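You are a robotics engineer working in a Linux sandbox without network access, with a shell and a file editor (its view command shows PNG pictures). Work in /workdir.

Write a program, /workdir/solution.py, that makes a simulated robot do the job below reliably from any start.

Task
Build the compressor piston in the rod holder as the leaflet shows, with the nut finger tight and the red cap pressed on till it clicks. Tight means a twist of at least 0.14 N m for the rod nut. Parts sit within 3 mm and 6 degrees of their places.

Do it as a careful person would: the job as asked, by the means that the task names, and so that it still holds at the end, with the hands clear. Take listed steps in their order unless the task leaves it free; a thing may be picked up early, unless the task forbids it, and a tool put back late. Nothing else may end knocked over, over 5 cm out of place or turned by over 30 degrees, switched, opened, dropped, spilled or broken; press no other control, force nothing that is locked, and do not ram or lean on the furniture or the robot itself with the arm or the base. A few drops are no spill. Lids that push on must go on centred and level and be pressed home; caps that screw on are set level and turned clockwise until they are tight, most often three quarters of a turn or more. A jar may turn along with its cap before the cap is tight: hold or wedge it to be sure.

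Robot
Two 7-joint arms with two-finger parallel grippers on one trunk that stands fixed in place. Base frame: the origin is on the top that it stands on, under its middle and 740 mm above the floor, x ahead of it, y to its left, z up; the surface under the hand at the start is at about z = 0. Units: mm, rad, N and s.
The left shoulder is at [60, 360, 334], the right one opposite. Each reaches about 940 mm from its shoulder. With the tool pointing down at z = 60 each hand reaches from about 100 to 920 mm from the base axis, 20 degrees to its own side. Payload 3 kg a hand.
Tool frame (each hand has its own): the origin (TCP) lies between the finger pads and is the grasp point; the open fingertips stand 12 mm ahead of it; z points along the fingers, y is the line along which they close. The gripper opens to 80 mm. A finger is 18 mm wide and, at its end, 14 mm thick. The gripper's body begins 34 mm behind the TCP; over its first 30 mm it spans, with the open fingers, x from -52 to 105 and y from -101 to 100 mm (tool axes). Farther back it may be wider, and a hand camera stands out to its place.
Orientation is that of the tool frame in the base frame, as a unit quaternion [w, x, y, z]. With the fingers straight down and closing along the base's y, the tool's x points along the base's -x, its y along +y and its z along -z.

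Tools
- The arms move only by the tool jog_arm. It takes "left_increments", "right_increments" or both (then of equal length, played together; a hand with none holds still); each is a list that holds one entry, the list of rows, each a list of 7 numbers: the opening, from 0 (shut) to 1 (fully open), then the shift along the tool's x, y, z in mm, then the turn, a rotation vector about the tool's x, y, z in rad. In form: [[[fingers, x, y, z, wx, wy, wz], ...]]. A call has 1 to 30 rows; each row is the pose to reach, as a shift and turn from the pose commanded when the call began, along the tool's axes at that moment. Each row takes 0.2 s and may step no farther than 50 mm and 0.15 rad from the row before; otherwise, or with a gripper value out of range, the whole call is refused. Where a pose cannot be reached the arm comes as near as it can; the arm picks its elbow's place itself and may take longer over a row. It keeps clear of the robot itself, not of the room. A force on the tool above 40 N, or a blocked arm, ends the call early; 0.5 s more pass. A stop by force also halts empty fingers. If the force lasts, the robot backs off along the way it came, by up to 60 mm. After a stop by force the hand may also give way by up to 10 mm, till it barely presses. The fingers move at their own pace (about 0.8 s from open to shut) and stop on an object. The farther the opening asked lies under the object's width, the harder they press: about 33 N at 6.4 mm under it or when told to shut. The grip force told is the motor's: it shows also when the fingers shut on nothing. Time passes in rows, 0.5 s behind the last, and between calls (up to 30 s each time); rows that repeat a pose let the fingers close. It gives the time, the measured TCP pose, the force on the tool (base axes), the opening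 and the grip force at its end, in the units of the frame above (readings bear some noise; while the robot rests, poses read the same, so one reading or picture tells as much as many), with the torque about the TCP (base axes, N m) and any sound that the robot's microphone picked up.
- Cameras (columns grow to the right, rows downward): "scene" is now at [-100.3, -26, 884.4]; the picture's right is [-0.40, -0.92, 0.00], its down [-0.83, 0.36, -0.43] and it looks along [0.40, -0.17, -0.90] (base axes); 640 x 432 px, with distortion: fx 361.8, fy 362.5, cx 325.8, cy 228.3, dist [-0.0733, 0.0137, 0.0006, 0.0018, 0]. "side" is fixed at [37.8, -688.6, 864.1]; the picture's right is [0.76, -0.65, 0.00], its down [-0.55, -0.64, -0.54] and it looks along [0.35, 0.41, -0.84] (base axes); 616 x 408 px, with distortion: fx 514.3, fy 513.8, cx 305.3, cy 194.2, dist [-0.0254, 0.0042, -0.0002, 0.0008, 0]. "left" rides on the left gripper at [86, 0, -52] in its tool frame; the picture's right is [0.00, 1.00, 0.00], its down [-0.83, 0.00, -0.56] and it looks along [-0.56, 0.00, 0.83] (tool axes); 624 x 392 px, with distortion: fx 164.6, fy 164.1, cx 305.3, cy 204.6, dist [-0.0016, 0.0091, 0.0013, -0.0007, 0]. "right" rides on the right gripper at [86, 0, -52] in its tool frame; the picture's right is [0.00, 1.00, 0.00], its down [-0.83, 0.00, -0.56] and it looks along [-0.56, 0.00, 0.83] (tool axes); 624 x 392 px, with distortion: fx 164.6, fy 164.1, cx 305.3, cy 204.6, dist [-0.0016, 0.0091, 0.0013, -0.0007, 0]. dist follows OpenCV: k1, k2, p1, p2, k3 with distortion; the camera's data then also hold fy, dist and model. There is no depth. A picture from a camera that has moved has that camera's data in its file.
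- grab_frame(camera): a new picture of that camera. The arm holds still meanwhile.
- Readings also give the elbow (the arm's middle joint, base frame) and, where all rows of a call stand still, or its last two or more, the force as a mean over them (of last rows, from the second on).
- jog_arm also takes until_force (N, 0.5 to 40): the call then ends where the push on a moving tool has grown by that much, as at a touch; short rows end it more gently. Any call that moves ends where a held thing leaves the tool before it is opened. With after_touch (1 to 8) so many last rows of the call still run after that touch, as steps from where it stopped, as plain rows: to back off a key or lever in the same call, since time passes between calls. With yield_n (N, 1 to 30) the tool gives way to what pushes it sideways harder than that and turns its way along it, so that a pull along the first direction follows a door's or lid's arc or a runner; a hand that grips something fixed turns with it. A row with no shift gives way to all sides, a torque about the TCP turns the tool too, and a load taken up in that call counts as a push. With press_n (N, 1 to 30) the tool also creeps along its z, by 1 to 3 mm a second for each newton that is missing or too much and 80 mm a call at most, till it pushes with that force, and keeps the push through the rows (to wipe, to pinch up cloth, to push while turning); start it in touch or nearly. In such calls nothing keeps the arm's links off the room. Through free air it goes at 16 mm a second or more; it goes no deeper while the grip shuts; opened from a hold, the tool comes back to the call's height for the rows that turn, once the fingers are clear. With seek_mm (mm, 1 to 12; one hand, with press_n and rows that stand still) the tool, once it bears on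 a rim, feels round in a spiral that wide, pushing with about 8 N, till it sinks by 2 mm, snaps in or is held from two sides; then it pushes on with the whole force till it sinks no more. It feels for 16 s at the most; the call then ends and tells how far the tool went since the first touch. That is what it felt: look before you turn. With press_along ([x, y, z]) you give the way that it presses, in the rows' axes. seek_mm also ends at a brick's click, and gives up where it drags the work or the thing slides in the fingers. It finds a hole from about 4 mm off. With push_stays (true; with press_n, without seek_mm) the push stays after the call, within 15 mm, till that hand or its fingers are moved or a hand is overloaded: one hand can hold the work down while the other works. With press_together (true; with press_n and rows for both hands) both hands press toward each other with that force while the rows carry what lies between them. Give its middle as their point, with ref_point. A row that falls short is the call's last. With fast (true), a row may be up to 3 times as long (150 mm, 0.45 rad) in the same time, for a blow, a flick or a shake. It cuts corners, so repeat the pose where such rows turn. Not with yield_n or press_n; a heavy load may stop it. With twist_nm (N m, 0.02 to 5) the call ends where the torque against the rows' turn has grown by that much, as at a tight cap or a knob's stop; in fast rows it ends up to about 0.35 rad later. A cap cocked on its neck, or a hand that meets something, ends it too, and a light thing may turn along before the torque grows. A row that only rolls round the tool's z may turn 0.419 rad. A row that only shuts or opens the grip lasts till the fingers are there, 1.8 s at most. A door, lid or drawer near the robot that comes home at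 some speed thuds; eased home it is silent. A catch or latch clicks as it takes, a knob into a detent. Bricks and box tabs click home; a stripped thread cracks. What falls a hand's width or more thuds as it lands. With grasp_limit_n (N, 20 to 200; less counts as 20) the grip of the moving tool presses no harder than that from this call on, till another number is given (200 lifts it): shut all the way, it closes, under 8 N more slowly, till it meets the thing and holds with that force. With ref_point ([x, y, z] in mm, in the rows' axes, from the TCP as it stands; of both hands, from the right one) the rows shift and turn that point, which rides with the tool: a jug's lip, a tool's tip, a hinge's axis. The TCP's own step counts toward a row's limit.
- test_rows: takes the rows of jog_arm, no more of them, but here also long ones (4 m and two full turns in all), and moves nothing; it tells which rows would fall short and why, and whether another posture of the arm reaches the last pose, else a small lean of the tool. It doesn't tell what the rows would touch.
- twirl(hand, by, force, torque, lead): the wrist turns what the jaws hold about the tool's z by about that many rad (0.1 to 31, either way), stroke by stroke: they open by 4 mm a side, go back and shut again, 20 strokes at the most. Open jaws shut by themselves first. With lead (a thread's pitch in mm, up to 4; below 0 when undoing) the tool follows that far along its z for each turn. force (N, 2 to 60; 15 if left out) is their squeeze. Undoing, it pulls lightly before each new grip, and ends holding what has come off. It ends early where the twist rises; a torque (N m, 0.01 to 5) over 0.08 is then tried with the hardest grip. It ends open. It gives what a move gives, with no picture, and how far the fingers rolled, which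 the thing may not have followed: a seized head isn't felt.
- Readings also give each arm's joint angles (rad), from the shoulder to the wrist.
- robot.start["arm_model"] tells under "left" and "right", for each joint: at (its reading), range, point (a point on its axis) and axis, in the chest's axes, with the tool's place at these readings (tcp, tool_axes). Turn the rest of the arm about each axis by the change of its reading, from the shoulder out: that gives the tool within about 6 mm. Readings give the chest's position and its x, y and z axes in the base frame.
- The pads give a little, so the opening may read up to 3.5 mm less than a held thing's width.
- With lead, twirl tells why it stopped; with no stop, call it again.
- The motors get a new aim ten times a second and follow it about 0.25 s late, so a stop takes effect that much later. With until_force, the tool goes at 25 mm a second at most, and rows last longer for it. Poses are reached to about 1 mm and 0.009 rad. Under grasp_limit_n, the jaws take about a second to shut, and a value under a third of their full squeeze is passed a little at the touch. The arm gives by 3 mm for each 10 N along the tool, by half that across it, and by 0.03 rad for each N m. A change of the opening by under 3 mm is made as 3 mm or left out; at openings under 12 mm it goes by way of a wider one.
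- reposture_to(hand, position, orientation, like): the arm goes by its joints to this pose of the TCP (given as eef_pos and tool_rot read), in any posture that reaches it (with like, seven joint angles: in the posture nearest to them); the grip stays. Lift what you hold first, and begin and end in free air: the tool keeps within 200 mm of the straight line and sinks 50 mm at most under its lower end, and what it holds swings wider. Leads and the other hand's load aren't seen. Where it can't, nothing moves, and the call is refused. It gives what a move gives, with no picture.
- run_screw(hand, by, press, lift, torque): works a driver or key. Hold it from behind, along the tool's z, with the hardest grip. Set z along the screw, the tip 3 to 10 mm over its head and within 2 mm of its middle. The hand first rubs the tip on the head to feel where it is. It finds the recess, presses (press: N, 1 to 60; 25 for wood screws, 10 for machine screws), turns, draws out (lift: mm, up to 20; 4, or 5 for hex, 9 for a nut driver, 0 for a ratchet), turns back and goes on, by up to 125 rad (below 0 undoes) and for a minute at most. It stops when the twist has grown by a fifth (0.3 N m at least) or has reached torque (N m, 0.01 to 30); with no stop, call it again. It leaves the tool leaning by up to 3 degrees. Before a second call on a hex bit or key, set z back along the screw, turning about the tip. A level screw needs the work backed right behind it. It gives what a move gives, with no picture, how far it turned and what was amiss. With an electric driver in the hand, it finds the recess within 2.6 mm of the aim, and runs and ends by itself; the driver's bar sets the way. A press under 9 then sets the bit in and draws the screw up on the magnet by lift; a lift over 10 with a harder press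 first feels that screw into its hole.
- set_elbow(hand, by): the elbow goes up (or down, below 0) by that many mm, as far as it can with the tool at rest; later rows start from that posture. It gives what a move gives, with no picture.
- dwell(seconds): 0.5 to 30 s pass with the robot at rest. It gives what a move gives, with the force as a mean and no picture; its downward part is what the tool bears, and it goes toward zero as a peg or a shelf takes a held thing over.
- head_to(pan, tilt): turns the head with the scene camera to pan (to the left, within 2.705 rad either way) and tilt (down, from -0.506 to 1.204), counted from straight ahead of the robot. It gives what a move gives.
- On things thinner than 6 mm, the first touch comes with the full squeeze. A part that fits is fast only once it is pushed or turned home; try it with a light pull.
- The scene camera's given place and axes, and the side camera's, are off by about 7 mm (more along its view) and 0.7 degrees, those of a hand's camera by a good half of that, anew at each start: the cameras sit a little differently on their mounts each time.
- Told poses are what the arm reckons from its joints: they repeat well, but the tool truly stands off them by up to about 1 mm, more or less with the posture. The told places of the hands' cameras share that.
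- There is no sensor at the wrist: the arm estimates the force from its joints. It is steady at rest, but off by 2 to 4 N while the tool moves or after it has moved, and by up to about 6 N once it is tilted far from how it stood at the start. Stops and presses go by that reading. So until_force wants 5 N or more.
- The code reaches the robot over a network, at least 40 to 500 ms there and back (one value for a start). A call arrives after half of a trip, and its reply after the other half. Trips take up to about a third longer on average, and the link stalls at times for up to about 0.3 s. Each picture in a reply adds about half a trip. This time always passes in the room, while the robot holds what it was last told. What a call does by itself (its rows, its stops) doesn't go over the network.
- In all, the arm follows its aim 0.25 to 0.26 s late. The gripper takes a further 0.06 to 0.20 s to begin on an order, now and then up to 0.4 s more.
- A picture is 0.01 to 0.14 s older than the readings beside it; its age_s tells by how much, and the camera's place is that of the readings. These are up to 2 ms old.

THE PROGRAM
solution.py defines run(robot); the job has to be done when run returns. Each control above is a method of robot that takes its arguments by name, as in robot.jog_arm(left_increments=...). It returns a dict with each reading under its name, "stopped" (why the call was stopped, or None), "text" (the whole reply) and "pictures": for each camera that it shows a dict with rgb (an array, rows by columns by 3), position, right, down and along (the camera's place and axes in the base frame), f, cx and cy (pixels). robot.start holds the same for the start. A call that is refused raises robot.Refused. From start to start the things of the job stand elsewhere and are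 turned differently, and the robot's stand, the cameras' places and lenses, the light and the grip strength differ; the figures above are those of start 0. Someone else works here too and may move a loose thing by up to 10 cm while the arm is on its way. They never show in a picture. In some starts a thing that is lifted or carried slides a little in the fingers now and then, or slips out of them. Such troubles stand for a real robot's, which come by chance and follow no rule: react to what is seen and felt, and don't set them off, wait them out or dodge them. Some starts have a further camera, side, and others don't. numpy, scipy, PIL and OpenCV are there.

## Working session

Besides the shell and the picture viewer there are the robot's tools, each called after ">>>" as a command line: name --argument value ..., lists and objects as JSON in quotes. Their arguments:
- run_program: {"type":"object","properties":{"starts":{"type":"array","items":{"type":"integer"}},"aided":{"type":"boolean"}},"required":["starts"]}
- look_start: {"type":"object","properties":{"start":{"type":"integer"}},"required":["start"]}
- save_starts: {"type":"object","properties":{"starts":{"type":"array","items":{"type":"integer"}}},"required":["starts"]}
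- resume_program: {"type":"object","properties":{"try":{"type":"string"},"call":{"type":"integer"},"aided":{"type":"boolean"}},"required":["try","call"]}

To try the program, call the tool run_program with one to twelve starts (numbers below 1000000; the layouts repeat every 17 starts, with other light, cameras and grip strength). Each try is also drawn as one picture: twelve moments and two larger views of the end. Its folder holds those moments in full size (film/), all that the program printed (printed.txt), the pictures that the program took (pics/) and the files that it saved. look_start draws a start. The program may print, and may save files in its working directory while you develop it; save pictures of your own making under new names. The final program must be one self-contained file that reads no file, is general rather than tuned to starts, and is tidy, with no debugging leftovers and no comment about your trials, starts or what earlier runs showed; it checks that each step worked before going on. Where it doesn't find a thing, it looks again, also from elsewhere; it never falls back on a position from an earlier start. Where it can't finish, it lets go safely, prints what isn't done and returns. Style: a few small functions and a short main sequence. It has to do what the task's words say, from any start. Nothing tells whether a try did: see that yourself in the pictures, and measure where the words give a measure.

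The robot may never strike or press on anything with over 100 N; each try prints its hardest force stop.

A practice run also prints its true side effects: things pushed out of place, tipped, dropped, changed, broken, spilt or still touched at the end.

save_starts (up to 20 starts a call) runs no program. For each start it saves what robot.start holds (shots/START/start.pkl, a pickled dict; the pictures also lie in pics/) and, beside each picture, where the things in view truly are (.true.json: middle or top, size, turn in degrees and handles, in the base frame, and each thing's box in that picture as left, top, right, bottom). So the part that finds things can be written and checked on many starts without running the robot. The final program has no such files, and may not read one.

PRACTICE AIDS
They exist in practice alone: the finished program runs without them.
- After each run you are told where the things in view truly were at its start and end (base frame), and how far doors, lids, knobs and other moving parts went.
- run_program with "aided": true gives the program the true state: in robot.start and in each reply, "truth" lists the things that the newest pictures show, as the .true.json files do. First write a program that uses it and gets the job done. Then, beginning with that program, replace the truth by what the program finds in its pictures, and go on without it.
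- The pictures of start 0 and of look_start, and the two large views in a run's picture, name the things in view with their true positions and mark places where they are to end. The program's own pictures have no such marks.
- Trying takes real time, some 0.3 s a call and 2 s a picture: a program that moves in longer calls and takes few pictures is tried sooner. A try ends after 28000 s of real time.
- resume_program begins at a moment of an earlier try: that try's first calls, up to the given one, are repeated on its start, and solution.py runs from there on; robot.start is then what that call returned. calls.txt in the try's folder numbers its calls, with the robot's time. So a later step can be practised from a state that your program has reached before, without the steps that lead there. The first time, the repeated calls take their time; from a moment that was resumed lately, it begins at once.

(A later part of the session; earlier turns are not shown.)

>>> run_program --starts '[102,104,105,106,107,108]' --aided true

```text
start 102: the program ran to its end; ended at 372 s after 202 calls; force stops 0; side effects: none; picture: runs/032_start102/film.png
truly, at the start (base frame, mm): piston rod middle [528.0, 51.0, 103.0], turned -88.0 degrees; bottom plate middle [250.0, -138.0, 10.0], turned -68.0 degrees; rider band middle [255.0, -507.0, 6.0], turned -111.0 degrees; ring carrier middle [222.0, -47.0, 7.0], turned -96.0 degrees; scraper ring middle [389.0, -435.0, 4.0], turned -71.0 degrees; ring carrier middle [178.0, 35.0, 7.0], turned -78.0 degrees; sealing ring middle [179.0, -260.0, 4.0], turned -81.0 degrees; ring carrier middle [282.0, 39.0, 7.0], turned -114.0 degrees; sealing ring middle [213.0, -360.0, 4.0], turned -95.0 degrees; band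 carrier middle [369.0, 21.0, 9.0], turned -79.0 degrees; rider band middle [390.0, -526.0, 6.0], turned -98.0 degrees; dowel pin middle [529.0, 1.0, 21.0], turned -88.0 degrees; dowel pin middle [531.0, -29.0, 21.0], turned -88.0 degrees; top plate middle [336.0, 162.0, 5.0], turned -111.0 degrees; rod washer middle [532.0, -61.0, 20.0], turned -88.0 degrees; rod nut middle [269.0, -215.0, 6.0], turned -104.0 degrees
truly, at the end (base frame, mm): piston rod middle [360.0, -180.0, 103.0], turned -90.0 degrees; bottom plate middle [250.0, -138.0, 10.0], turned -68.0 degrees; rider band middle [255.0, -507.0, 6.0], turned -111.0 degrees; ring carrier middle [222.0, -47.0, 7.0], turned -96.0 degrees; scraper ring middle [389.0, -435.0, 4.0], turned -71.0 degrees; ring carrier middle [178.0, 35.0, 7.0], turned -78.0 degrees; sealing ring middle [179.0, -260.0, 4.0], turned -81.0 degrees; ring carrier middle [282.0, 39.0, 7.0], turned -114.0 degrees; sealing ring middle [213.0, -360.0, 4.0], turned -95.0 degrees; band carrier middle [369.0, 21.0, 9.0], turned -79.0 degrees; rider band middle [390.0, -526.0, 6.0], turned -98.0 degrees; dowel pin middle [530.0, 1.0, 21.0], turned -88.0 degrees; dowel pin middle [531.0, -29.0, 21.0], turned -88.0 degrees; top plate middle [336.0, 162.0, 5.0], turned -111.0 degrees; rod washer middle [532.0, -61.0, 20.0], turned -88.0 degrees; rod nut middle [269.0, -215.0, 6.0], turned -104.0 degrees
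rod: TEST DROP at [529.  51. 255.]
Stopped: TEST END. Not built in: bottom plate, rider band, ring carrier, scraper ring, ring carrier, sealing ring, ring carrier, sealing ring, band carrier, rider band, dowel pin, dowel pin, top plate, washer, nut, cap.
robot time 371.8 calls 202 cpu 35

start 104: the program ran to its end; ended at 311 s after 194 calls; force stops 0; side effects: none; picture: runs/032_start104/film.png
truly, at the start (base frame, mm): piston rod middle [523.0, 451.0, 103.0], turned -66.0 degrees; bottom plate middle [380.0, 328.0, 10.0], turned -102.0 degrees; rider band middle [206.0, -77.0, 6.0], turned -112.0 degrees; ring carrier middle [241.0, 226.0, 7.0], turned -102.0 degrees; scraper ring middle [326.0, -24.0, 4.0], turned -79.0 degrees; ring carrier middle [176.0, 441.0, 7.0], turned -83.0 degrees; sealing ring middle [284.0, 139.0, 4.0], turned -86.0 degrees; ring carrier middle [222.0, 529.0, 7.0], turned -73.0 degrees; sealing ring middle [153.0, 35.0, 4.0], turned -103.0 degrees; band carrier middle [358.0, 406.0, 9.0], turned -82.0 degrees; rider band middle [354.0, -129.0, 6.0], turned -109.0 degrees; dowel pin middle [543.0, 405.0, 21.0], turned -66.0 degrees; dowel pin middle [555.0, 378.0, 21.0], turned -66.0 degrees; top plate middle [337.0, 564.0, 5.0], turned -111.0 degrees; rod washer middle [569.0, 348.0, 20.0], turned -66.0 degrees; rod nut middle [344.0, 64.0, 6.0], turned -81.0 degrees
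truly, at the end (base frame, mm): piston rod middle [360.0, 220.0, 103.0], turned -90.0 degrees; bottom plate middle [380.0, 328.0, 10.0], turned -102.0 degrees; rider band middle [206.0, -77.0, 6.0], turned -112.0 degrees; ring carrier middle [241.0, 226.0, 7.0], turned -102.0 degrees; scraper ring middle [326.0, -24.0, 4.0], turned -79.0 degrees; ring carrier middle [176.0, 441.0, 7.0], turned -83.0 degrees; sealing ring middle [284.0, 139.0, 4.0], turned -86.0 degrees; ring carrier middle [222.0, 529.0, 7.0], turned -73.0 degrees; sealing ring middle [153.0, 35.0, 4.0], turned -103.0 degrees; band carrier middle [358.0, 406.0, 9.0], turned -82.0 degrees; rider band middle [354.0, -129.0, 6.0], turned -109.0 degrees; dowel pin middle [543.0, 405.0, 21.0], turned -66.0 degrees; dowel pin middle [555.0, 378.0, 21.0], turned -66.0 degrees; top plate middle [337.0, 564.0, 5.0], turned -111.0 degrees; rod washer middle [569.0, 348.0, 20.0], turned -66.0 degrees; rod nut middle [344.0, 64.0, 6.0], turned -81.0 degrees
rod: TEST DROP at [524. 451. 255.]
Stopped: TEST END. Not built in: bottom plate, rider band, ring carrier, scraper ring, ring carrier, sealing ring, ring carrier, sealing ring, band carrier, rider band, dowel pin, dowel pin, top plate, washer, nut, cap.
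robot time 311.0 calls 194 cpu 44

start 105: the program ran to its end; ended at 295 s after 179 calls; force stops 0; side effects: none; picture: runs/032_start105/film.png
truly, at the start (base frame, mm): piston rod middle [573.0, 342.0, 103.0], turned -112.0 degrees; bottom plate middle [429.0, 334.0, 10.0], turned -94.0 degrees; rider band middle [176.0, -87.0, 6.0], turned -86.0 degrees; ring carrier middle [213.0, 223.0, 7.0], turned -100.0 degrees; scraper ring middle [355.0, 27.0, 4.0], turned -103.0 degrees; ring carrier middle [278.0, 309.0, 7.0], turned -56.0 degrees; sealing ring middle [207.0, 143.0, 4.0], turned -79.0 degrees; ring carrier middle [202.0, 545.0, 7.0], turned -105.0 degrees; sealing ring middle [211.0, 11.0, 4.0], turned -109.0 degrees; band carrier middle [350.0, 423.0, 9.0], turned -116.0 degrees; rider band middle [259.0, -76.0, 6.0], turned -86.0 degrees; dowel pin middle [554.0, 296.0, 21.0], turned -112.0 degrees; dowel pin middle [543.0, 268.0, 21.0], turned -112.0 degrees; top plate middle [463.0, 513.0, 5.0], turned -80.0 degrees; rod washer middle [531.0, 238.0, 20.0], turned -112.0 degrees; rod nut middle [393.0, 136.0, 6.0], turned -87.0 degrees
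truly, at the end (base frame, mm): piston rod middle [360.0, 220.0, 103.0], turned -90.0 degrees; bottom plate middle [429.0, 334.0, 10.0], turned -94.0 degrees; rider band middle [176.0, -87.0, 6.0], turned -86.0 degrees; ring carrier middle [213.0, 223.0, 7.0], turned -100.0 degrees; scraper ring middle [355.0, 27.0, 4.0], turned -103.0 degrees; ring carrier middle [278.0, 309.0, 7.0], turned -56.0 degrees; sealing ring middle [207.0, 143.0, 4.0], turned -79.0 degrees; ring carrier middle [202.0, 545.0, 7.0], turned -105.0 degrees; sealing ring middle [211.0, 11.0, 4.0], turned -109.0 degrees; band carrier middle [350.0, 423.0, 9.0], turned -116.0 degrees; rider band middle [259.0, -76.0, 6.0], turned -86.0 degrees; dowel pin middle [555.0, 296.0, 21.0], turned -112.0 degrees; dowel pin middle [543.0, 269.0, 21.0], turned -113.0 degrees; top plate middle [463.0, 513.0, 5.0], turned -80.0 degrees; rod washer middle [531.0, 239.0, 20.0], turned -112.0 degrees; rod nut middle [393.0, 136.0, 6.0], turned -87.0 degrees
rod: TEST DROP at [574. 343. 256.]
Stopped: TEST END. Not built in: bottom plate, rider band, ring carrier, scraper ring, ring carrier, sealing ring, ring carrier, sealing ring, band carrier, rider band, dowel pin, dowel pin, top plate, washer, nut, cap.
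robot time 294.7 calls 179 cpu 44

start 106: the program ran to its end; ended at 381 s after 233 calls; force stops 1, the hardest at 40 N; side effects: none; picture: runs/032_start106/film.png
truly, at the start (base frame, mm): piston rod middle [505.0, 419.0, 103.0], turned -102.0 degrees; bottom plate middle [381.0, 336.0, 10.0], turned -83.0 degrees; rider band middle [259.0, -97.0, 6.0], turned -91.0 degrees; ring carrier middle [289.0, 313.0, 7.0], turned -95.0 degrees; scraper ring middle [396.0, 20.0, 4.0], turned -100.0 degrees; ring carrier middle [245.0, 399.0, 7.0], turned -95.0 degrees; sealing ring middle [201.0, 202.0, 4.0], turned -64.0 degrees; ring carrier middle [182.0, 544.0, 7.0], turned -114.0 degrees; sealing ring middle [211.0, 30.0, 4.0], turned -124.0 degrees; band carrier middle [400.0, 453.0, 9.0], turned -88.0 degrees; rider band middle [368.0, -97.0, 6.0], turned -88.0 degrees; dowel pin middle [494.0, 370.0, 21.0], turned -102.0 degrees; dowel pin middle [488.0, 341.0, 21.0], turned -102.0 degrees; top plate middle [298.0, 500.0, 5.0], turned -121.0 degrees; rod washer middle [481.0, 310.0, 20.0], turned -102.0 degrees; rod nut middle [330.0, 117.0, 6.0], turned -101.0 degrees
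truly, at the end (base frame, mm): piston rod middle [360.0, 220.0, 103.0], turned -91.0 degrees; bottom plate middle [339.0, 375.0, 10.0], turned -52.0 degrees; rider band middle [259.0, -97.0, 6.0], turned -91.0 degrees; ring carrier middle [289.0, 313.0, 7.0], turned -95.0 degrees; scraper ring middle [396.0, 20.0, 4.0], turned -100.0 degrees; ring carrier middle [245.0, 399.0, 7.0], turned -95.0 degrees; sealing ring middle [201.0, 202.0, 4.0], turned -64.0 degrees; ring carrier middle [182.0, 544.0, 7.0], turned -114.0 degrees; sealing ring middle [211.0, 30.0, 4.0], turned -124.0 degrees; band carrier middle [400.0, 453.0, 9.0], turned -88.0 degrees; rider band middle [368.0, -97.0, 6.0], turned -88.0 degrees; top plate middle [298.0, 500.0, 5.0], turned -121.0 degrees; rod washer middle [482.0, 309.0, 20.0], turned -102.0 degrees; rod nut middle [330.0, 117.0, 6.0], turned -101.0 degrees; thread cap middle [433.0, 208.0, 7.0], turned -109.0 degrees; setting block middle [495.0, 368.0, 18.0], turned -102.0 degrees
rod: TEST DROP at [429. 304. 256.]
rod: the arm stopped: stopped in row 3 (right hand): the force on the tool passed its limit at 40 N (the readings are from after the stop); the commanded pose is now the measured one
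rod: the arm stopped: stopped in row 5 (right hand): the held thing left the tool; the commanded pose is now the measured one
Stopped: TEST END. Not built in: bottom plate, rider band, ring carrier, scraper ring, ring carrier, sealing ring, ring carrier, sealing ring, band carrier, rider band, dowel pin, dowel pin, top plate, washer, nut, cap.
robot time 380.9 calls 233 cpu 33

start 107: the program ran to its end; ended at 1100 s after 645 calls; force stops 0; side effects: none; picture: runs/032_start107/film.png
truly, at the start (base frame, mm): piston rod middle [518.0, 31.0, 103.0], turned -98.0 degrees; bottom plate middle [218.0, -186.0, 10.0], turned -116.0 degrees; rider band middle [234.0, -510.0, 6.0], turned -72.0 degrees; ring carrier middle [186.0, -47.0, 7.0], turned -87.0 degrees; scraper ring middle [335.0, -392.0, 4.0], turned -62.0 degrees; ring carrier middle [248.0, 27.0, 7.0], turned -96.0 degrees; sealing ring middle [215.0, -302.0, 4.0], turned -79.0 degrees; ring carrier middle [213.0, 122.0, 7.0], turned -97.0 degrees; sealing ring middle [213.0, -426.0, 4.0], turned -96.0 degrees; band carrier middle [324.0, 33.0, 9.0], turned -100.0 degrees; rider band middle [414.0, -497.0, 6.0], turned -123.0 degrees; dowel pin middle [512.0, -19.0, 21.0], turned -98.0 degrees; dowel pin middle [508.0, -48.0, 21.0], turned -98.0 degrees; top plate middle [407.0, 136.0, 5.0], turned -114.0 degrees; rod washer middle [504.0, -80.0, 20.0], turned -98.0 degrees; rod nut middle [388.0, -272.0, 6.0], turned -89.0 degrees
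truly, at the end (base frame, mm): piston rod middle [385.0, -425.0, 13.0], turned 126.0 degrees; bottom plate middle [218.0, -186.0, 10.0], turned -116.0 degrees; rider band middle [234.0, -510.0, 6.0], turned -72.0 degrees; ring carrier middle [186.0, -47.0, 7.0], turned -87.0 degrees; scraper ring middle [332.0, -390.0, 4.0], turned -58.0 degrees; ring carrier middle [248.0, 27.0, 7.0], turned -96.0 degrees; sealing ring middle [215.0, -302.0, 4.0], turned -79.0 degrees; ring carrier middle [213.0, 122.0, 7.0], turned -97.0 degrees; sealing ring middle [213.0, -426.0, 4.0], turned -96.0 degrees; band carrier middle [324.0, 33.0, 9.0], turned -100.0 degrees; rider band middle [414.0, -497.0, 6.0], turned -123.0 degrees; dowel pin middle [508.0, -49.0, 21.0], turned -97.0 degrees; top plate middle [407.0, 136.0, 5.0], turned -114.0 degrees; rod washer middle [504.0, -81.0, 20.0], turned -97.0 degrees; rod nut middle [388.0, -272.0, 6.0], turned -89.0 degrees; thread cap middle [347.0, -278.0, 7.0], turned -126.0 degrees
rod: TEST DROP at [428. -93. 254.]
rod: it does not go down onto its seat
rod: it does not go down onto its seat
rod: it does not go down onto its seat
rod: it does not go back into the rack
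Stopped: the rod could not be seated. Not built in: rod, bottom plate, rider band, ring carrier, scraper ring, ring carrier, sealing ring, ring carrier, sealing ring, band carrier, rider band, dowel pin, dowel pin, top plate, washer, nut, cap.
robot time 1100.4 calls 645 cpu 68

start 108: the program ran to its end; ended at 241 s after 139 calls; force stops 0; side effects: none; picture: runs/032_start108/film.png
truly, at the start (base frame, mm): piston rod middle [450.0, 479.0, 103.0], turned -103.0 degrees; bottom plate middle [320.0, 329.0, 10.0], turned -75.0 degrees; rider band middle [160.0, -48.0, 6.0], turned -95.0 degrees; ring carrier middle [228.0, 220.0, 7.0], turned -105.0 degrees; scraper ring middle [343.0, 42.0, 4.0], turned -80.0 degrees; ring carrier middle [232.0, 378.0, 7.0], turned -83.0 degrees; sealing ring middle [234.0, 94.0, 4.0], turned -104.0 degrees; ring carrier middle [232.0, 568.0, 7.0], turned -123.0 degrees; sealing ring middle [260.0, 9.0, 4.0], turned -85.0 degrees; band carrier middle [314.0, 410.0, 9.0], turned -86.0 degrees; rider band middle [302.0, -78.0, 6.0], turned -64.0 degrees; dowel pin middle [438.0, 431.0, 21.0], turned -103.0 degrees; dowel pin middle [431.0, 402.0, 21.0], turned -103.0 degrees; top plate middle [326.0, 505.0, 5.0], turned -97.0 degrees; rod washer middle [424.0, 370.0, 20.0], turned -103.0 degrees; rod nut middle [387.0, 125.0, 6.0], turned -90.0 degrees
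truly, at the end (base frame, mm): piston rod middle [348.0, -140.0, 13.0], turned -148.0 degrees; bottom plate middle [320.0, 329.0, 10.0], turned -75.0 degrees; rider band middle [160.0, -48.0, 6.0], turned -95.0 degrees; ring carrier middle [228.0, 220.0, 7.0], turned -105.0 degrees; scraper ring middle [343.0, 42.0, 4.0], turned -80.0 degrees; ring carrier middle [232.0, 378.0, 7.0], turned -83.0 degrees; sealing ring middle [234.0, 94.0, 4.0], turned -104.0 degrees; ring carrier middle [232.0, 568.0, 7.0], turned -123.0 degrees; sealing ring middle [260.0, 9.0, 4.0], turned -85.0 degrees; band carrier middle [314.0, 410.0, 9.0], turned -86.0 degrees; rider band middle [290.0, -83.0, 6.0], turned -65.0 degrees; dowel pin middle [438.0, 430.0, 21.0], turned -105.0 degrees; dowel pin middle [431.0, 401.0, 21.0], turned -103.0 degrees; top plate middle [326.0, 505.0, 5.0], turned -97.0 degrees; rod washer middle [424.0, 370.0, 20.0], turned -103.0 degrees; rod nut middle [387.0, 125.0, 6.0], turned -90.0 degrees
rod: TEST DROP at [416. 345. 254.]
rod: the hand finds no way there
rod: the hand finds no way there
rod: the hand finds no way there
rod: the hand finds no way there
rod: the hand finds no way there
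rod: the hand finds no way there
rod: the hand finds no way there
Stopped: the rod could not be seated. Not built in: rod, bottom plate, rider band, ring carrier, scraper ring, ring carrier, sealing ring, ring carrier, sealing ring, band carrier, rider band, dowel pin, dowel pin, top plate, washer, nut, cap.
robot time 240.6 calls 139 cpu 19
```

```bash
cd /workdir; ls dev runs | head -120; wc -l dev/s*.py dev/inject.py; cat dev/mk dev/lg
```

```text
dev:
base.py
cam.py
dims.py
ds.py
e1.py
e2.py
e2lib.py
e3.py
e3lib.py
fake.py
inject.py
kin.py
lg
lib.py
log.py
lp.py
mk
old
plan.py
py
s1_geom.py
s2_vision.py
s3_motion.py
s4_job.py
shim.py
shw.py
slips.py
surv.py
t1.py
t2.py
t3.py
t4.py
t5.py
t6.py
t7.py
tr.py
truths.py
why.py
x1.py
x2.py
x3.py

runs:
002_start0
003_start0
004_start0
005_start0
006_start0
007_start0
008_start0
009_start0
010_start0
011_start0
012_start0
013_start0
014_start0
015_start0
016_start0
017_start0
018_start0
019_start17
019_start18
019_start19
019_start20
019_start21
019_start22
019_start23
019_start24
019_start25
019_start26
019_start27
019_start28
020_start29
020_start30
020_start31
020_start32
020_start33
021_start34
021_start35
021_start41
021_start42
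021_start50
022_start51
022_start52
023_start52
024_start51
024_start53
024_start54
025_start55
025_start56
025_start57
025_start58
025_start59
025_start60
026_start56
026_start60
027_start60
027_start61
027_start63
027_start68
028_start60
028_start61
028_start63
028_start69
028_start71
028_start73
029_start70
029_start72
029_start74
029_start75
030_start101
030_start60
030_start71
030_start85
030_start86
030_start88
030_start90
030_start92
030_start93
   87 dev/s1_geom.py
  340 dev/s2_vision.py
  231 dev/s3_motion.py
  540 dev/s4_job.py
   39 dev/shim.py
   10 dev/shw.py
   10 dev/slips.py
    9 dev/surv.py
   26 dev/inject.py
 1292 total
#!/bin/bash
cd /workdir; cat dev/s1_geom.py dev/s2_vision.py dev/s3_motion.py dev/s4_job.py dev/shim.py ${1:+dev/$1.py} > solution.py; python -c "import ast;ast.parse(open('solution.py').read())"; python -m pyflakes solution.py 2>/dev/null; wc -l solution.py
#!/bin/bash
# lg RUN [from-pattern]: the notes of a run
sed -n "/${2:-.}/,\$p" /workdir/runs/$1*/log.txt | grep -vE "^[0-9]+ |loose" | sed 's/stopped in row [0-9]* ([a-z]* hand): //; s/the force on the tool changed by as much as was asked.*/F/; s/; the commanded pose.*//' | cut -c1-150
```

```bash
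cd /workdir; sed -n 1,420p dev/s4_job.py
```

```text
# ---------------------------------------------------------------- the bench

# Parts in the leaflet's order: kind, and the foot's place along the holder and its height once it is seated.
Member = namedtuple('Member', 'kind x z')
STEPS = [Member(*step) for step in (
    ('rod', 0, 10), ('bottom plate', 0, 80), ('rider band', 0, 88), ('ring carrier', 0, 100), ('scraper ring', 0, 105),
    ('ring carrier', 0, 113.5), ('sealing ring', 0, 118.5), ('ring carrier', 0, 127), ('sealing ring', 0, 132),
    ('band carrier', 0, 140), ('rider band', 0, 145), ('dowel pin', -17, 145), ('dowel pin', 17, 145),
    ('top plate', 0, 157), ('washer', 0, 167), ('nut', 0, 171), ('cap', 0, 186))]
IN_RACK = [Member('rod', 0, 10), Member('dowel pin', 50, 10), Member('dowel pin', 80, 10), Member('washer', 112, 18)]
ROUNDS = {'rider band': (23, 28), 'scraper ring': (22, 28), 'sealing ring': (22, 28), 'nut': (5, 10), 'cap': (0, 9)}
EYE = (86, 0, -52)  # the camera in the tool frame
YAWS = np.radians(np.arange(-180, 180, 15))
Part = namedtuple('Part', 'kind where slot', defaults=(None,))


def blocks_of(shape, where):
    return [Block(*placed(np.array([p.x, 0, p.top]), where), *(
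        (0, where[3], p.length / 2, p.width / 2) if p.sides == 4 else (p.length / 2,))) for p in shape if p.solid]


def seat_of(member, where):
    """Where a member is, in an assembly that stands at `where`."""
    return np.r_[placed(np.array([member.x, 0, member.z]), where), where[3:]]


class Bench:
    """What is known of the table: the fixtures, the loose parts and the parts already built in."""

    def __init__(self, arms, middle):
        self.near, self.far = arms  # the arm on the holder's side, and the one that helps where that cannot reach
        self.arm, self.middle, self.surveys = self.far, middle, 0
        self.fixed = [WALL, Block(580, 0, 270, 0, 0, 140, 2000)]  # till the leaflet is found, all the room it may take
        self.loose, self.built, self.visited = [], [], []
        self.stack = self.rack = self.leaflet = self.first_plan = None

    def stack_blocks(self):
        return blocks_of(assembly(self.built[:11] + self.built[13:]), self.stack)

    def blocks(self, stack=True):
        loose = [block for part in self.loose for block in blocks_of(SHAPES[part.kind], part.where)]
        return self.fixed + loose + self.stack_blocks() * stack

    def work_with(self, arm):
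        if arm is not self.arm:
            self.arm.park(self.blocks())
            arm.read(self.arm.reply)
            self.arm = arm
            if arm.holder is not None:
                self.stack = np.r_[arm.holder[:3], self.stack[3:]]

    def view(self, place, offset, z, yaw, lean):
        """A picture from a height and an offset beside a place, with about this yaw."""
        poses = [[pose_at(place[:2] + turn(2, a)[:2, :2] @ offset, z, a, lean, EYE)] for a in YAWS]
        self.arm.approach(poses, self.blocks(), 2 * wrap(YAWS - yaw) ** 2)
        return self.arm.look()

    def overview(self):
        """Pictures of the whole table, from other places each time."""
        x, y = ((340, 0), (300, 70), (380, -70))[self.surveys % 3]
        self.surveys += 1
        self.work_with(self.near)
        self.arm.opening = 0
        return [self.view((x, self.middle + y + side * 210), (0, 0), 430, 0, 0.35) for side in (1, 0, -1)]

    def calibrate(self, holder, pictures):
        """Learn from the empty holder how the working arm's camera sits on its mount, and where the holder is."""
        views = ((-30, 0), 170, 0, 0.72), ((30, 60), 260, -1.5, 0.72), ((-30, -40), 170, 1.5, 0.72), ((-130, 0), 160, 0, 0)
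        pictures = pictures + [self.view(holder, *view) for view in views]
        found = fit(pictures, SHAPES['holder'], holder, [10, 10, 0, 0.05, 0], 14, np.repeat([4, 0.01], 3))
        note('holder', found.where, found.share); note('mount', self.arm.mount * [1, 1, 1, 1e3, 1e3, 1e3])
        self.stack = self.arm.holder = found.where

    def survey(self):
        """Find holder, leaflet, rack and parts, and calibrate both hands."""
        for _ in range(3):
            pictures = self.overview()
            plan = Plan(pictures, self.middle)
            scores, (holder, rack, leaflet) = zip(
                plan.oblong('holder', 110, 60, np.arange(-np.pi, 0, 0.08)),
                plan.oblong('cream', 164, 63, np.arange(-np.pi, 0, 0.08)),
                plan.oblong('cream', 420, 30, np.arange(-2.1, -1, 0.03), open_behind=True))
            note('fixtures', np.array(scores, float), holder, rack, leaflet)
            if min(scores) > 0.4:
                break
        else:
            raise Trouble('holder, rack and leaflet were not all found')
        self.leaflet = placed(np.array([(x, y, z) for x in (-228, 228) for y, z in ((-12, 0), (85, 280), (205, 0))]), leaflet)
        self.fixed = [WALL] + blocks_of(SHAPES['holder'], holder) + [
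            Block(*placed(np.array([0, y + 85, (y + 25) * 1.8]), leaflet), 0, leaflet[3], 215, 105) for y in range(0, 150, 25)]
        ends = [np.r_[rack[:2] - 52 * heading(yaw), 0, yaw, 0] for yaw in (rack[3], rack[3] + np.pi)]
        self.loose = [Part('rod', seat_of(IN_RACK[0], end)) for end in ends]
        self.calibrate(holder, pictures)
        fits = [fit(pictures, SHAPES['rack'] + assembly(IN_RACK), end, [10, 10, 0, 0.05, 0], 5) for end in ends]
        note('rack', *[x for f in fits for x in f])
        self.rack = max(fits, key=lambda f: f.score).where
        self.fixed += blocks_of(SHAPES['rack'], self.rack)
        self.loose = [Part(slot.kind, seat_of(slot, self.rack), slot) for slot in IN_RACK]
        self.first_plan = self.list_parts(pictures)
        self.work_with(self.far)
        self.calibrate(self.stack, [self.view(self.stack, (0, side * 150), 430, 0, 0.35) for side in (-1, 1)])

    def list_parts(self, pictures):
        """List anew the parts that lie flat on the table, and give the plan that shows them."""
        plan = Plan(pictures, self.middle, [self.leaflet, *map(corners_of, self.stack_blocks())])
        wanted = [step.kind for step in STEPS[len(self.built):]]
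        self.loose = [part for part in self.loose if part.slot]
        self.loose += [Part(kind, np.r_[place, 0, 0, 0]) for kind, size in ROUNDS.items() for place in plan.rounds(kind, *size)]
        faces = sorted((plate_face(pictures, place) for place in plan.rounds('grey', 9, 25)), key=lambda f: f[1])
        plain, holed = [w for holes, _, w in faces if not holes], [w for holes, _, w in faces[::-1] if holes]
        for places, first, rest in ((plain, 'bottom plate', 'ring carrier'), (holed, 'band carrier', 'top plate')):
            self.loose += [Part(first if first in wanted and not k else rest, where) for k, where in enumerate(places)]
        for p in self.loose: note('  loose', *p[:2])
        return plan

    def free_places(self):
        """Some places with room round them, clear of the holder and the near arm's base, and handy for the working arm."""
        places = np.array([(x, self.middle + y, 0) for x in range(220, 421, 20) for y in range(-320, 321, 20)])
        blocks = self.blocks() + [Block(*self.stack[:2], 1, 80), Block(*SHOULDERS[self.near.side][:2], 1, 220)]
        room = np.min([distance_to(block, places) for block in blocks], 0)
        return places[np.argsort(np.abs(places - SHOULDERS[self.arm.side])[:, 1] / 20 - np.minimum(room, 60))[:4]]

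    def reluctance(self, part):
        """Parts near the holder are taken first; those by the arm's base come last."""
        return gap(part.where, self.stack) + 1000 * (gap(part.where, SHOULDERS[self.near.side]) < 200)

    def inspect(self, kind, place):
        """Look at a place from three sides; gives the part of this kind that is there, if any."""
        height, away = 130 + size_of(kind), np.angle((place - self.stack[:2]) @ [1, 1j])
        for arm in (self.near, self.far):
            self.work_with(arm)
            pictures = []
            for angle in away + np.array([1.1, -1.1, 0, 2.1, -2.1, np.pi]):
                if len(pictures) < 3:
                    with suppress(NoWay):
                        pictures.append(self.view(place + 0.45 * height * heading(angle), (0, 0), height, arm.pose[3], 0.35))
            if len(pictures) > 1:
                found = locate_stray(pictures, kind, place)
                note('  inspect', kind, place, *found)
                return Part(kind, found.where) if found.share > 0.4 else None
        return None

    def search(self, kind):
        """Look for a part where the table has changed, where such parts lie and in the rack; at unvisited places first."""
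        plan = self.list_parts(self.overview())
        changes = [Part(kind, place) for place in plan.changes(self.first_plan, kind) if place[0] > 100]
        slots = [Part(slot.kind, seat_of(slot, self.rack), slot) for slot in IN_RACK]
        guesses = [part for part in changes[:4] + self.loose + slots if part.kind == kind]
        note('  search', kind, np.array([g.where[:2] for g in guesses]), len(changes))
        for guess in sorted(guesses, key=lambda part: sum(gap(part.where, place) < 10 for place in self.visited)):
            self.visited.append(guess.where)
            part = guess if guess.slot else self.inspect(kind, guess.where[:2])
            if part:
                return part
        raise Trouble('it is nowhere to be seen')

    def claim(self, kind, afresh):
        """Strike a part of this kind off the list; it is searched for if the list has none or is in doubt."""
        listed = [part for part in self.loose if part.kind == kind and not afresh]
        part = min(listed, key=self.reluctance) if listed else self.search(kind)
        self.loose = [other for other in self.loose if gap(other.where, part.where) > 15]
        return part


# ---------------------------------------------------------------- the job

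# How a part is taken: the tool's leans, the point of the tool that comes onto the part's axis, that point's height
# over the part's foot, the fingers' opening before and their opening with the part between them.
Hold = namedtuple('Hold', 'leans point height opening width')
STEEP, GENTLE, CORNER = (0.72, 0.82, 0.9), (0.45, 0.65, 0.85), (-8, 0, 11)
MAKESHIFT = (0, 0.25, 0.5, -0.25, -0.45)  # leans for a part that is only to be moved or set upright
HOLDS = {
    'rod': Hold((0,), (0, 0, 0), 156, 44, 11.5),
    'bottom plate': Hold(STEEP[:1], CORNER, 13, 66, 45.1),
    'ring carrier': Hold(STEEP, CORNER, 8, 66, 40.8),
    'band carrier': Hold(STEEP, CORNER, 10, 66, 45.1),
    'top plate': Hold(STEEP[:2], CORNER, 3.5, 70, 53),
    'rider band': Hold(STEEP[:2], CORNER, 4, 72, 55),
    'scraper ring': Hold(STEEP[:2], CORNER, 3, 72, 55),
    'sealing ring': Hold(STEEP[:2], CORNER, 3, 72, 55),
    'dowel pin': Hold((0, -0.25), (-3.5, 0, 9), 16.5, 20, 4.9),
    'washer': Hold(GENTLE, (-7, 0, 11), 2.6, 40, 22.5),
    'nut': Hold(GENTLE, (-6, 0, 11), 4.5, 36, 19.7),
    'cap': Hold(GENTLE, (-6, 0, 11), 5, 36, 18.1),
}
LYING = {'rod': Hold((1.6, 1.4, 1.25), (0, 0, 4), 100, 44, 11.5), 'dowel pin': Hold((1.57,), (-12, 0, 9.5), 10.6, 20, 4.9)}
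KEYED = ('rod', 'band carrier', 'top plate')  # these go in two ways round only
SOLID = ('rod', 'dowel pin', 'cap')  # all others have the rod through them
ROD_TOP = 195
RIMS = {'rod': 44, 'dowel pin': 157}  # heights of the holes that these go into
THREAD_START = 182  # height of the nut's foot before it is turned
ABOVE = 225  # height of the tool from which the empty fingers clear the rod
SHIFTS = [(*(r * heading(k * 2 * np.pi / n)), 0) for r, n in ((0, 1), (1.8, 6), (3.4, 12)) for k in range(n)]
TWISTS = [(0, 0, sign * angle) for angle in np.arange(1, 9) * 0.05 for sign in (1, -1)]
# A part in the hand: its foot in the tool frame, its yaw less the tool's, and the lean at which it is level.
Held = namedtuple('Held', 'foot yaw lean')


def slant_of(part, yaw, lean):
    """The lean at which a part would be level, once it is taken with this yaw and lean."""
    pitch = np.arctan2(np.sin(part.where[4]) * np.cos(part.where[3] - yaw), np.cos(part.where[4]))
    return wrap(lean - pitch - 0.8, 2 * np.pi if part.kind in ONE_WAY_UP else np.pi) + 0.8


def makeshift(part):
    """A hold for a part that cannot be taken in a way that suits its seat."""
    if not part.where[4]:
        return HOLDS[part.kind]._replace(leans=MAKESHIFT)
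    base = SHAPES[part.kind][0]
    depth, height = min(base.length / 2, 7), LYING[part.kind].height if part.kind in LYING else base.top / 2
    return Hold(MAKESHIFT, (depth - 9, 0, 12 - depth), height, min(size_of(part.kind), 56) + 16, None)


def over_table(pose):
    """The same pose, raised if need be so that the fingertips clear the table."""
    return at_height(pose, max(pose[2], 0.5 + 12 * np.cos(pose[4]) + 9 * abs(np.sin(pose[4]))))


class Errand:
    """One part's way from the table to its seat."""

    def __init__(self, bench, step):
        self.bench, self.step, self.kind, self.hold = bench, step, step.kind, HOLDS[step.kind]
        self.held = None  # how the part sits in the fingers
        self.high = None  # how far over its seat it rests, if it is on the stack
        self.claimed = self.offered = self.tight = False  # struck off the list, brought over its seat, screwed home

    @property
    def arm(self):
        return self.bench.arm

    @property
    def found_lying(self):
        return self.hold is LYING.get(self.kind)

    def seat(self):
        """Only a pin's seat is taken from where the stack was last seen; all other parts are centred on the holder."""
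        return seat_of(self.step, self.bench.stack if self.step.x else self.arm.holder)

    def yaws_at_stack(self, sideways=False):
        """Only a pin is so near the rod that the hand has to come from one side."""
        if self.kind != 'dowel pin':
            return YAWS
        inward = self.bench.stack[3] + np.pi * (self.step.x > 0)
        return inward + (np.pi + np.linspace(-0.8, 0.8, 7) if sideways else np.array([0, -0.25, 0.25]))

    def spot(self, part, span, tolerance):
        """Measure a level part, or the rack that it stands in, from where the camera is."""
        bench = self.bench
        if part.where[4]:
            return part
        if part.slot:
            found = fit([self.arm.look()], SHAPES['rack'] + assembly([part.slot]), bench.rack, [3, 3, 0, 0.03, 0], 4)
            bench.rack = found.where
            found = found._replace(where=seat_of(part.slot, bench.rack))
        else:
            found = locate([self.arm.look()], self.kind, part.where, span)
        note('  spot', self.kind, found.where, found.share, gap(found.where, part.where))
        if found.share < 0.25 or gap(found.where, part.where) > tolerance:
            raise Trouble('it is not where it was')
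        return part._replace(where=found.where)

    def way_down(self, part, yaw, lean):
        hold = self.hold
        middle = placed(np.array([0, 0, hold.height]), part.where)
        point = np.multiply(hold.point, [min(lean / 0.45, 1) if hold.leans is MAKESHIFT else 1, 1, 1])
        grasp = over_table(pose_at(middle, middle[2], yaw, lean, point))
        return [at_height(grasp, grasp[2] + 42 if self.high is None else ABOVE), grasp]

    def options(self, part, yaws):
        """The ways to take a part, best first: an arm, a hold, rows of yaw, lean and drawback, and a margin given up."""
        near, far = self.bench.near, self.bench.far
        hold = LYING.get(self.kind) if part.where[4] else HOLDS[self.kind]
        if hold:
            low_on_rod = 10 < self.step.z < 100  # there the camera would meet the rod at steeper slants
            slants = hold.leans[:1] if low_on_rod else hold.leans
            yaws = part.where[3] + np.array([0, np.pi]) if part.where[4] else yaws
            off_flats = np.abs(wrap(yaws - part.where[3] - np.pi / 2, np.pi / 3)) * (self.kind == 'nut')
            ways = [(yaw, slant - slant_of(part, yaw, 0), k / 2 + 5 * off) for yaw, off in zip(yaws, off_flats)
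                    for k, slant in enumerate(slants)]
            ways = [way for way in ways if -0.47 < way[1] < 0.92]
            yield from ((arm, hold, ways, 0) for arm in (near, far) if ways)
        if not part.slot and self.high is None:
            ways = [(yaw, lean, abs(lean) + 3 * abs(np.sin(yaw - part.where[3]) * np.sin(part.where[4]))
                     + 4 * max(abs(slant_of(part, yaw, lean) - 0.2), 0.65))
                    for yaw in part.where[3] + np.arange(48) * np.pi / 24 for lean in MAKESHIFT]
            yield from ((arm, makeshift(part), ways, margin) for margin in (0, 6) for arm in (far, near))

    def reach_for(self, part, yaws):
        """Bring a hand over the part in the best way that is open, and give its yaw and lean."""
        for arm, self.hold, ways, margin in self.options(part, yaws):
            self.bench.work_with(arm)
            arm.opening, drawbacks = self.hold.opening, np.array(ways)[:, 2]
            blocks = [b._replace(radius=b.radius - margin * (b.top < 50)) for b in self.bench.blocks(stack=self.high is None)]
            with suppress(NoWay):
                routes = [self.way_down(part, yaw, lean) for yaw, lean, _ in ways]
                return arm.approach(routes, blocks, drawbacks - drawbacks.min())[0, 3:]
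        raise NoWay('neither hand can get at it')

    def pick(self):
        """Take the part up; if it is level, look at it again on the way down."""
        if self.high is None:
            afresh, self.claimed = self.claimed, True
            part, yaws = self.bench.claim(self.kind, afresh), YAWS
        else:
            part, yaws = Part(self.kind, self.seat() + [0, 0, self.high, 0, 0]), self.yaws_at_stack()
        yaw, lean = self.reach_for(part, yaws)
        part = self.spot(part, 10, 14)
        if self.kind == 'nut' and abs(wrap(yaw - part.where[3] - np.pi / 2, np.pi / 3)) > 0.15:
            yaw, lean = self.reach_for(part, yaws)
        arm, (over, grasp) = self.arm, self.way_down(part, yaw, lean)
        note('  grasp', arm.side, self.hold, np.array([yaw, lean, slant_of(part, yaw, lean)]))
        arm.go(over)
        if arm.move(grasp, step=10, until_force=10) and arm.position[2] > grasp[2] + 3:
            arm.bumps.append(arm.pose)
            raise Trouble('the hand met something on its way down')
        part = self.spot(part, 3, 5)
        over, grasp = self.way_down(part, yaw, lean)
        arm.go(at_height(grasp, max(grasp[2], arm.pose[2])))
        arm.grip(0)
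        note('  width', arm.width)
        self.check_grip()
        slant, middle = slant_of(part, yaw, lean), placed(np.array([0, 0, self.hold.height]), part.where)
        foot = (middle - grasp[:3]) @ attitude(yaw, lean) + attitude(0, slant).T @ [0, 0, -self.hold.height]
        self.held, self.high = Held(foot, part.where[3] - yaw, slant), None
        if self.kind in LYING and self.hold.width is None:
            self.held = Held(np.zeros(3), 0, lean)
        arm.go(over, step=10)

    def has_grip(self):
        return abs(self.arm.width - self.hold.width) < 2 if self.hold.width else self.arm.width > 3

    def check_grip(self):
        if not self.has_grip():
            raise Trouble('it is not between the fingers')

    def move_aside(self):
        """Put the part on a free place, as nearly upright as the hand can turn it; a plate that is upside down needs a level hand."""
        arm, held = self.arm, self.held
        flip = held.lean > 2.4 and self.kind != 'cap'
        lean = 1.5 if flip else np.clip(held.lean, -0.45, 0.85)
        poses = [over_table(pose_at(place, 56 * flip, yaw, lean, held.foot)) for place in self.bench.free_places() for yaw in YAWS]
        arm.touch_down(arm.approach([[pose + [0, 0, 45, 0, 0], pose] for pose in poses], self.bench.blocks())[-1], 12, 2)
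        self.let_go()

    def stow(self):
        """Stand the rod back in the rack, where it can be taken by its top."""
        seat, held = seat_of(IN_RACK[0], self.bench.rack), self.held
        routes = [[pose_at(seat, z, yaw, held.lean, held.foot) for z in (70, 47, 18)] for yaw in YAWS]
        _, over, inside = self.arm.approach(routes, self.bench.blocks())
        self.arm.go(over, step=15)
        shifts = [(along, across) for across in (0, 2.5, -2.5) for along in (0, 3, -3, 6, -6, 9, -9)]
        if self.feel_in([inside + np.r_[turn(2, inside[3])[:2, :2] @ shift, 0, 0, 0] for shift in shifts]) > 5.5:
            raise Trouble('it does not go back into the rack')
        self.let_go()

    def gauge(self):
        """Feel on the holder's top how far the rod hangs out of the fingers."""
        arm = self.arm
        slide = arm.touch_down(at_height(arm.pose, RIMS['rod'] + self.held.foot[2]), 7, 7)
        note('  gauge', slide)
        self.held = self.held._replace(foot=self.held.foot + [0, 0, max(slide, -1)])
        arm.rise(arm.pose[2] + 20)

    def aim(self):
        """See how the part now sits in the fingers or, for a pin, where its hole is."""
        arm, bench, picture, lean = self.arm, self.bench, self.arm.look(), self.arm.pose[4]
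        self.check_grip()
        if self.kind == 'dowel pin':
            hole = [disc(RIMS[self.kind], RIMS[self.kind], 6.8, self.step.x)]
            found = fit([picture], hole, np.r_[arm.holder[:3], bench.stack[3:]], [1, 1, 0, 0.3, 0], 10)
            note('  goal', found.where - arm.holder, found.share)
            bench.stack = found.where
            return
        guess = np.r_[attitude(0, lean) @ self.held.foot, self.held.yaw, 0]
        spread = [2, 0.5, 3, 0.1 * (self.kind in SYMMETRY), 0]
        found = fit([picture.seen_from(np.r_[arm.position, arm.pose[3:]])], SHAPES[self.kind], guess, spread, 4)
        note('  held', found.where - guess, found.share)
        if found.share > 0.25:
            foot = np.r_[found.where[:2], min(guess[2], found.where[2] + 2)]
            self.held = Held(attitude(0, lean).T @ foot, found.where[3], self.held.lean)

    def way_to_seat(self, yaw):
        """The poses well over the rim that the part has to pass, just over that rim, and on the seat."""
        goal, rim = self.seat(), RIMS.get(self.kind, ROD_TOP)
        heights = 85 if self.kind == 'rod' else ROD_TOP + 20, rim + 7, THREAD_START if self.kind == 'nut' else goal[2]
        return [pose_at(goal, z, yaw, self.held.lean, self.held.foot) for z in heights]

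    def feel_in(self, poses):
        """Lower the part onto each of these poses in turn, till it goes down into one; tell how high it stayed."""
        arm = self.arm
        arm.read(arm.reply)
        for pose in poses:
            high = arm.touch_down(pose, arm.pose[2] - pose[2], 6)
            note('  lower', pose - poses[0], arm.position - pose[:3], arm.reply['stopped'])
            self.check_grip()
            if high < 5.5:
                break
            arm.rise(arm.pose[2] + 3)
        return high

    def lower(self, yaw):
        """Lower the part till it bears; where it catches, lift it a little and try close by."""
        self.offered = True
        self.arm.go(*self.way_to_seat(yaw)[:2], step=15)
        tries = SHIFTS[:7] + TWISTS * (self.kind in ('rod', 'top plate')) + SHIFTS[7:]
        high = self.feel_in([self.way_to_seat(yaw + twist)[-1] + [x, y, 0, 0, 0] for x, y, twist in tries])
        if high < 5.5:
            return
        if self.kind == 'rod':
            self.held = self.held._replace(yaw=self.held.yaw + np.pi / 4)
        if self.kind in SOLID or self.step.z + high > 178:
            raise Trouble('it does not go down onto its seat')

    def place(self):
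        """Bring the part over its seat, put it down and let go."""
        arm, bench, keyed = self.arm, self.bench, self.kind in KEYED
        yaws = bench.stack[3] - self.held.yaw + np.array([0, np.pi]) if keyed else self.yaws_at_stack(self.found_lying)
        aside = 70 if self.found_lying else {'rod': 19, 'dowel pin': 35}.get(self.kind, 70)
        routes = [[back_off(way[self.found_lying], aside), *way] for way in map(self.way_to_seat, yaws)]
```

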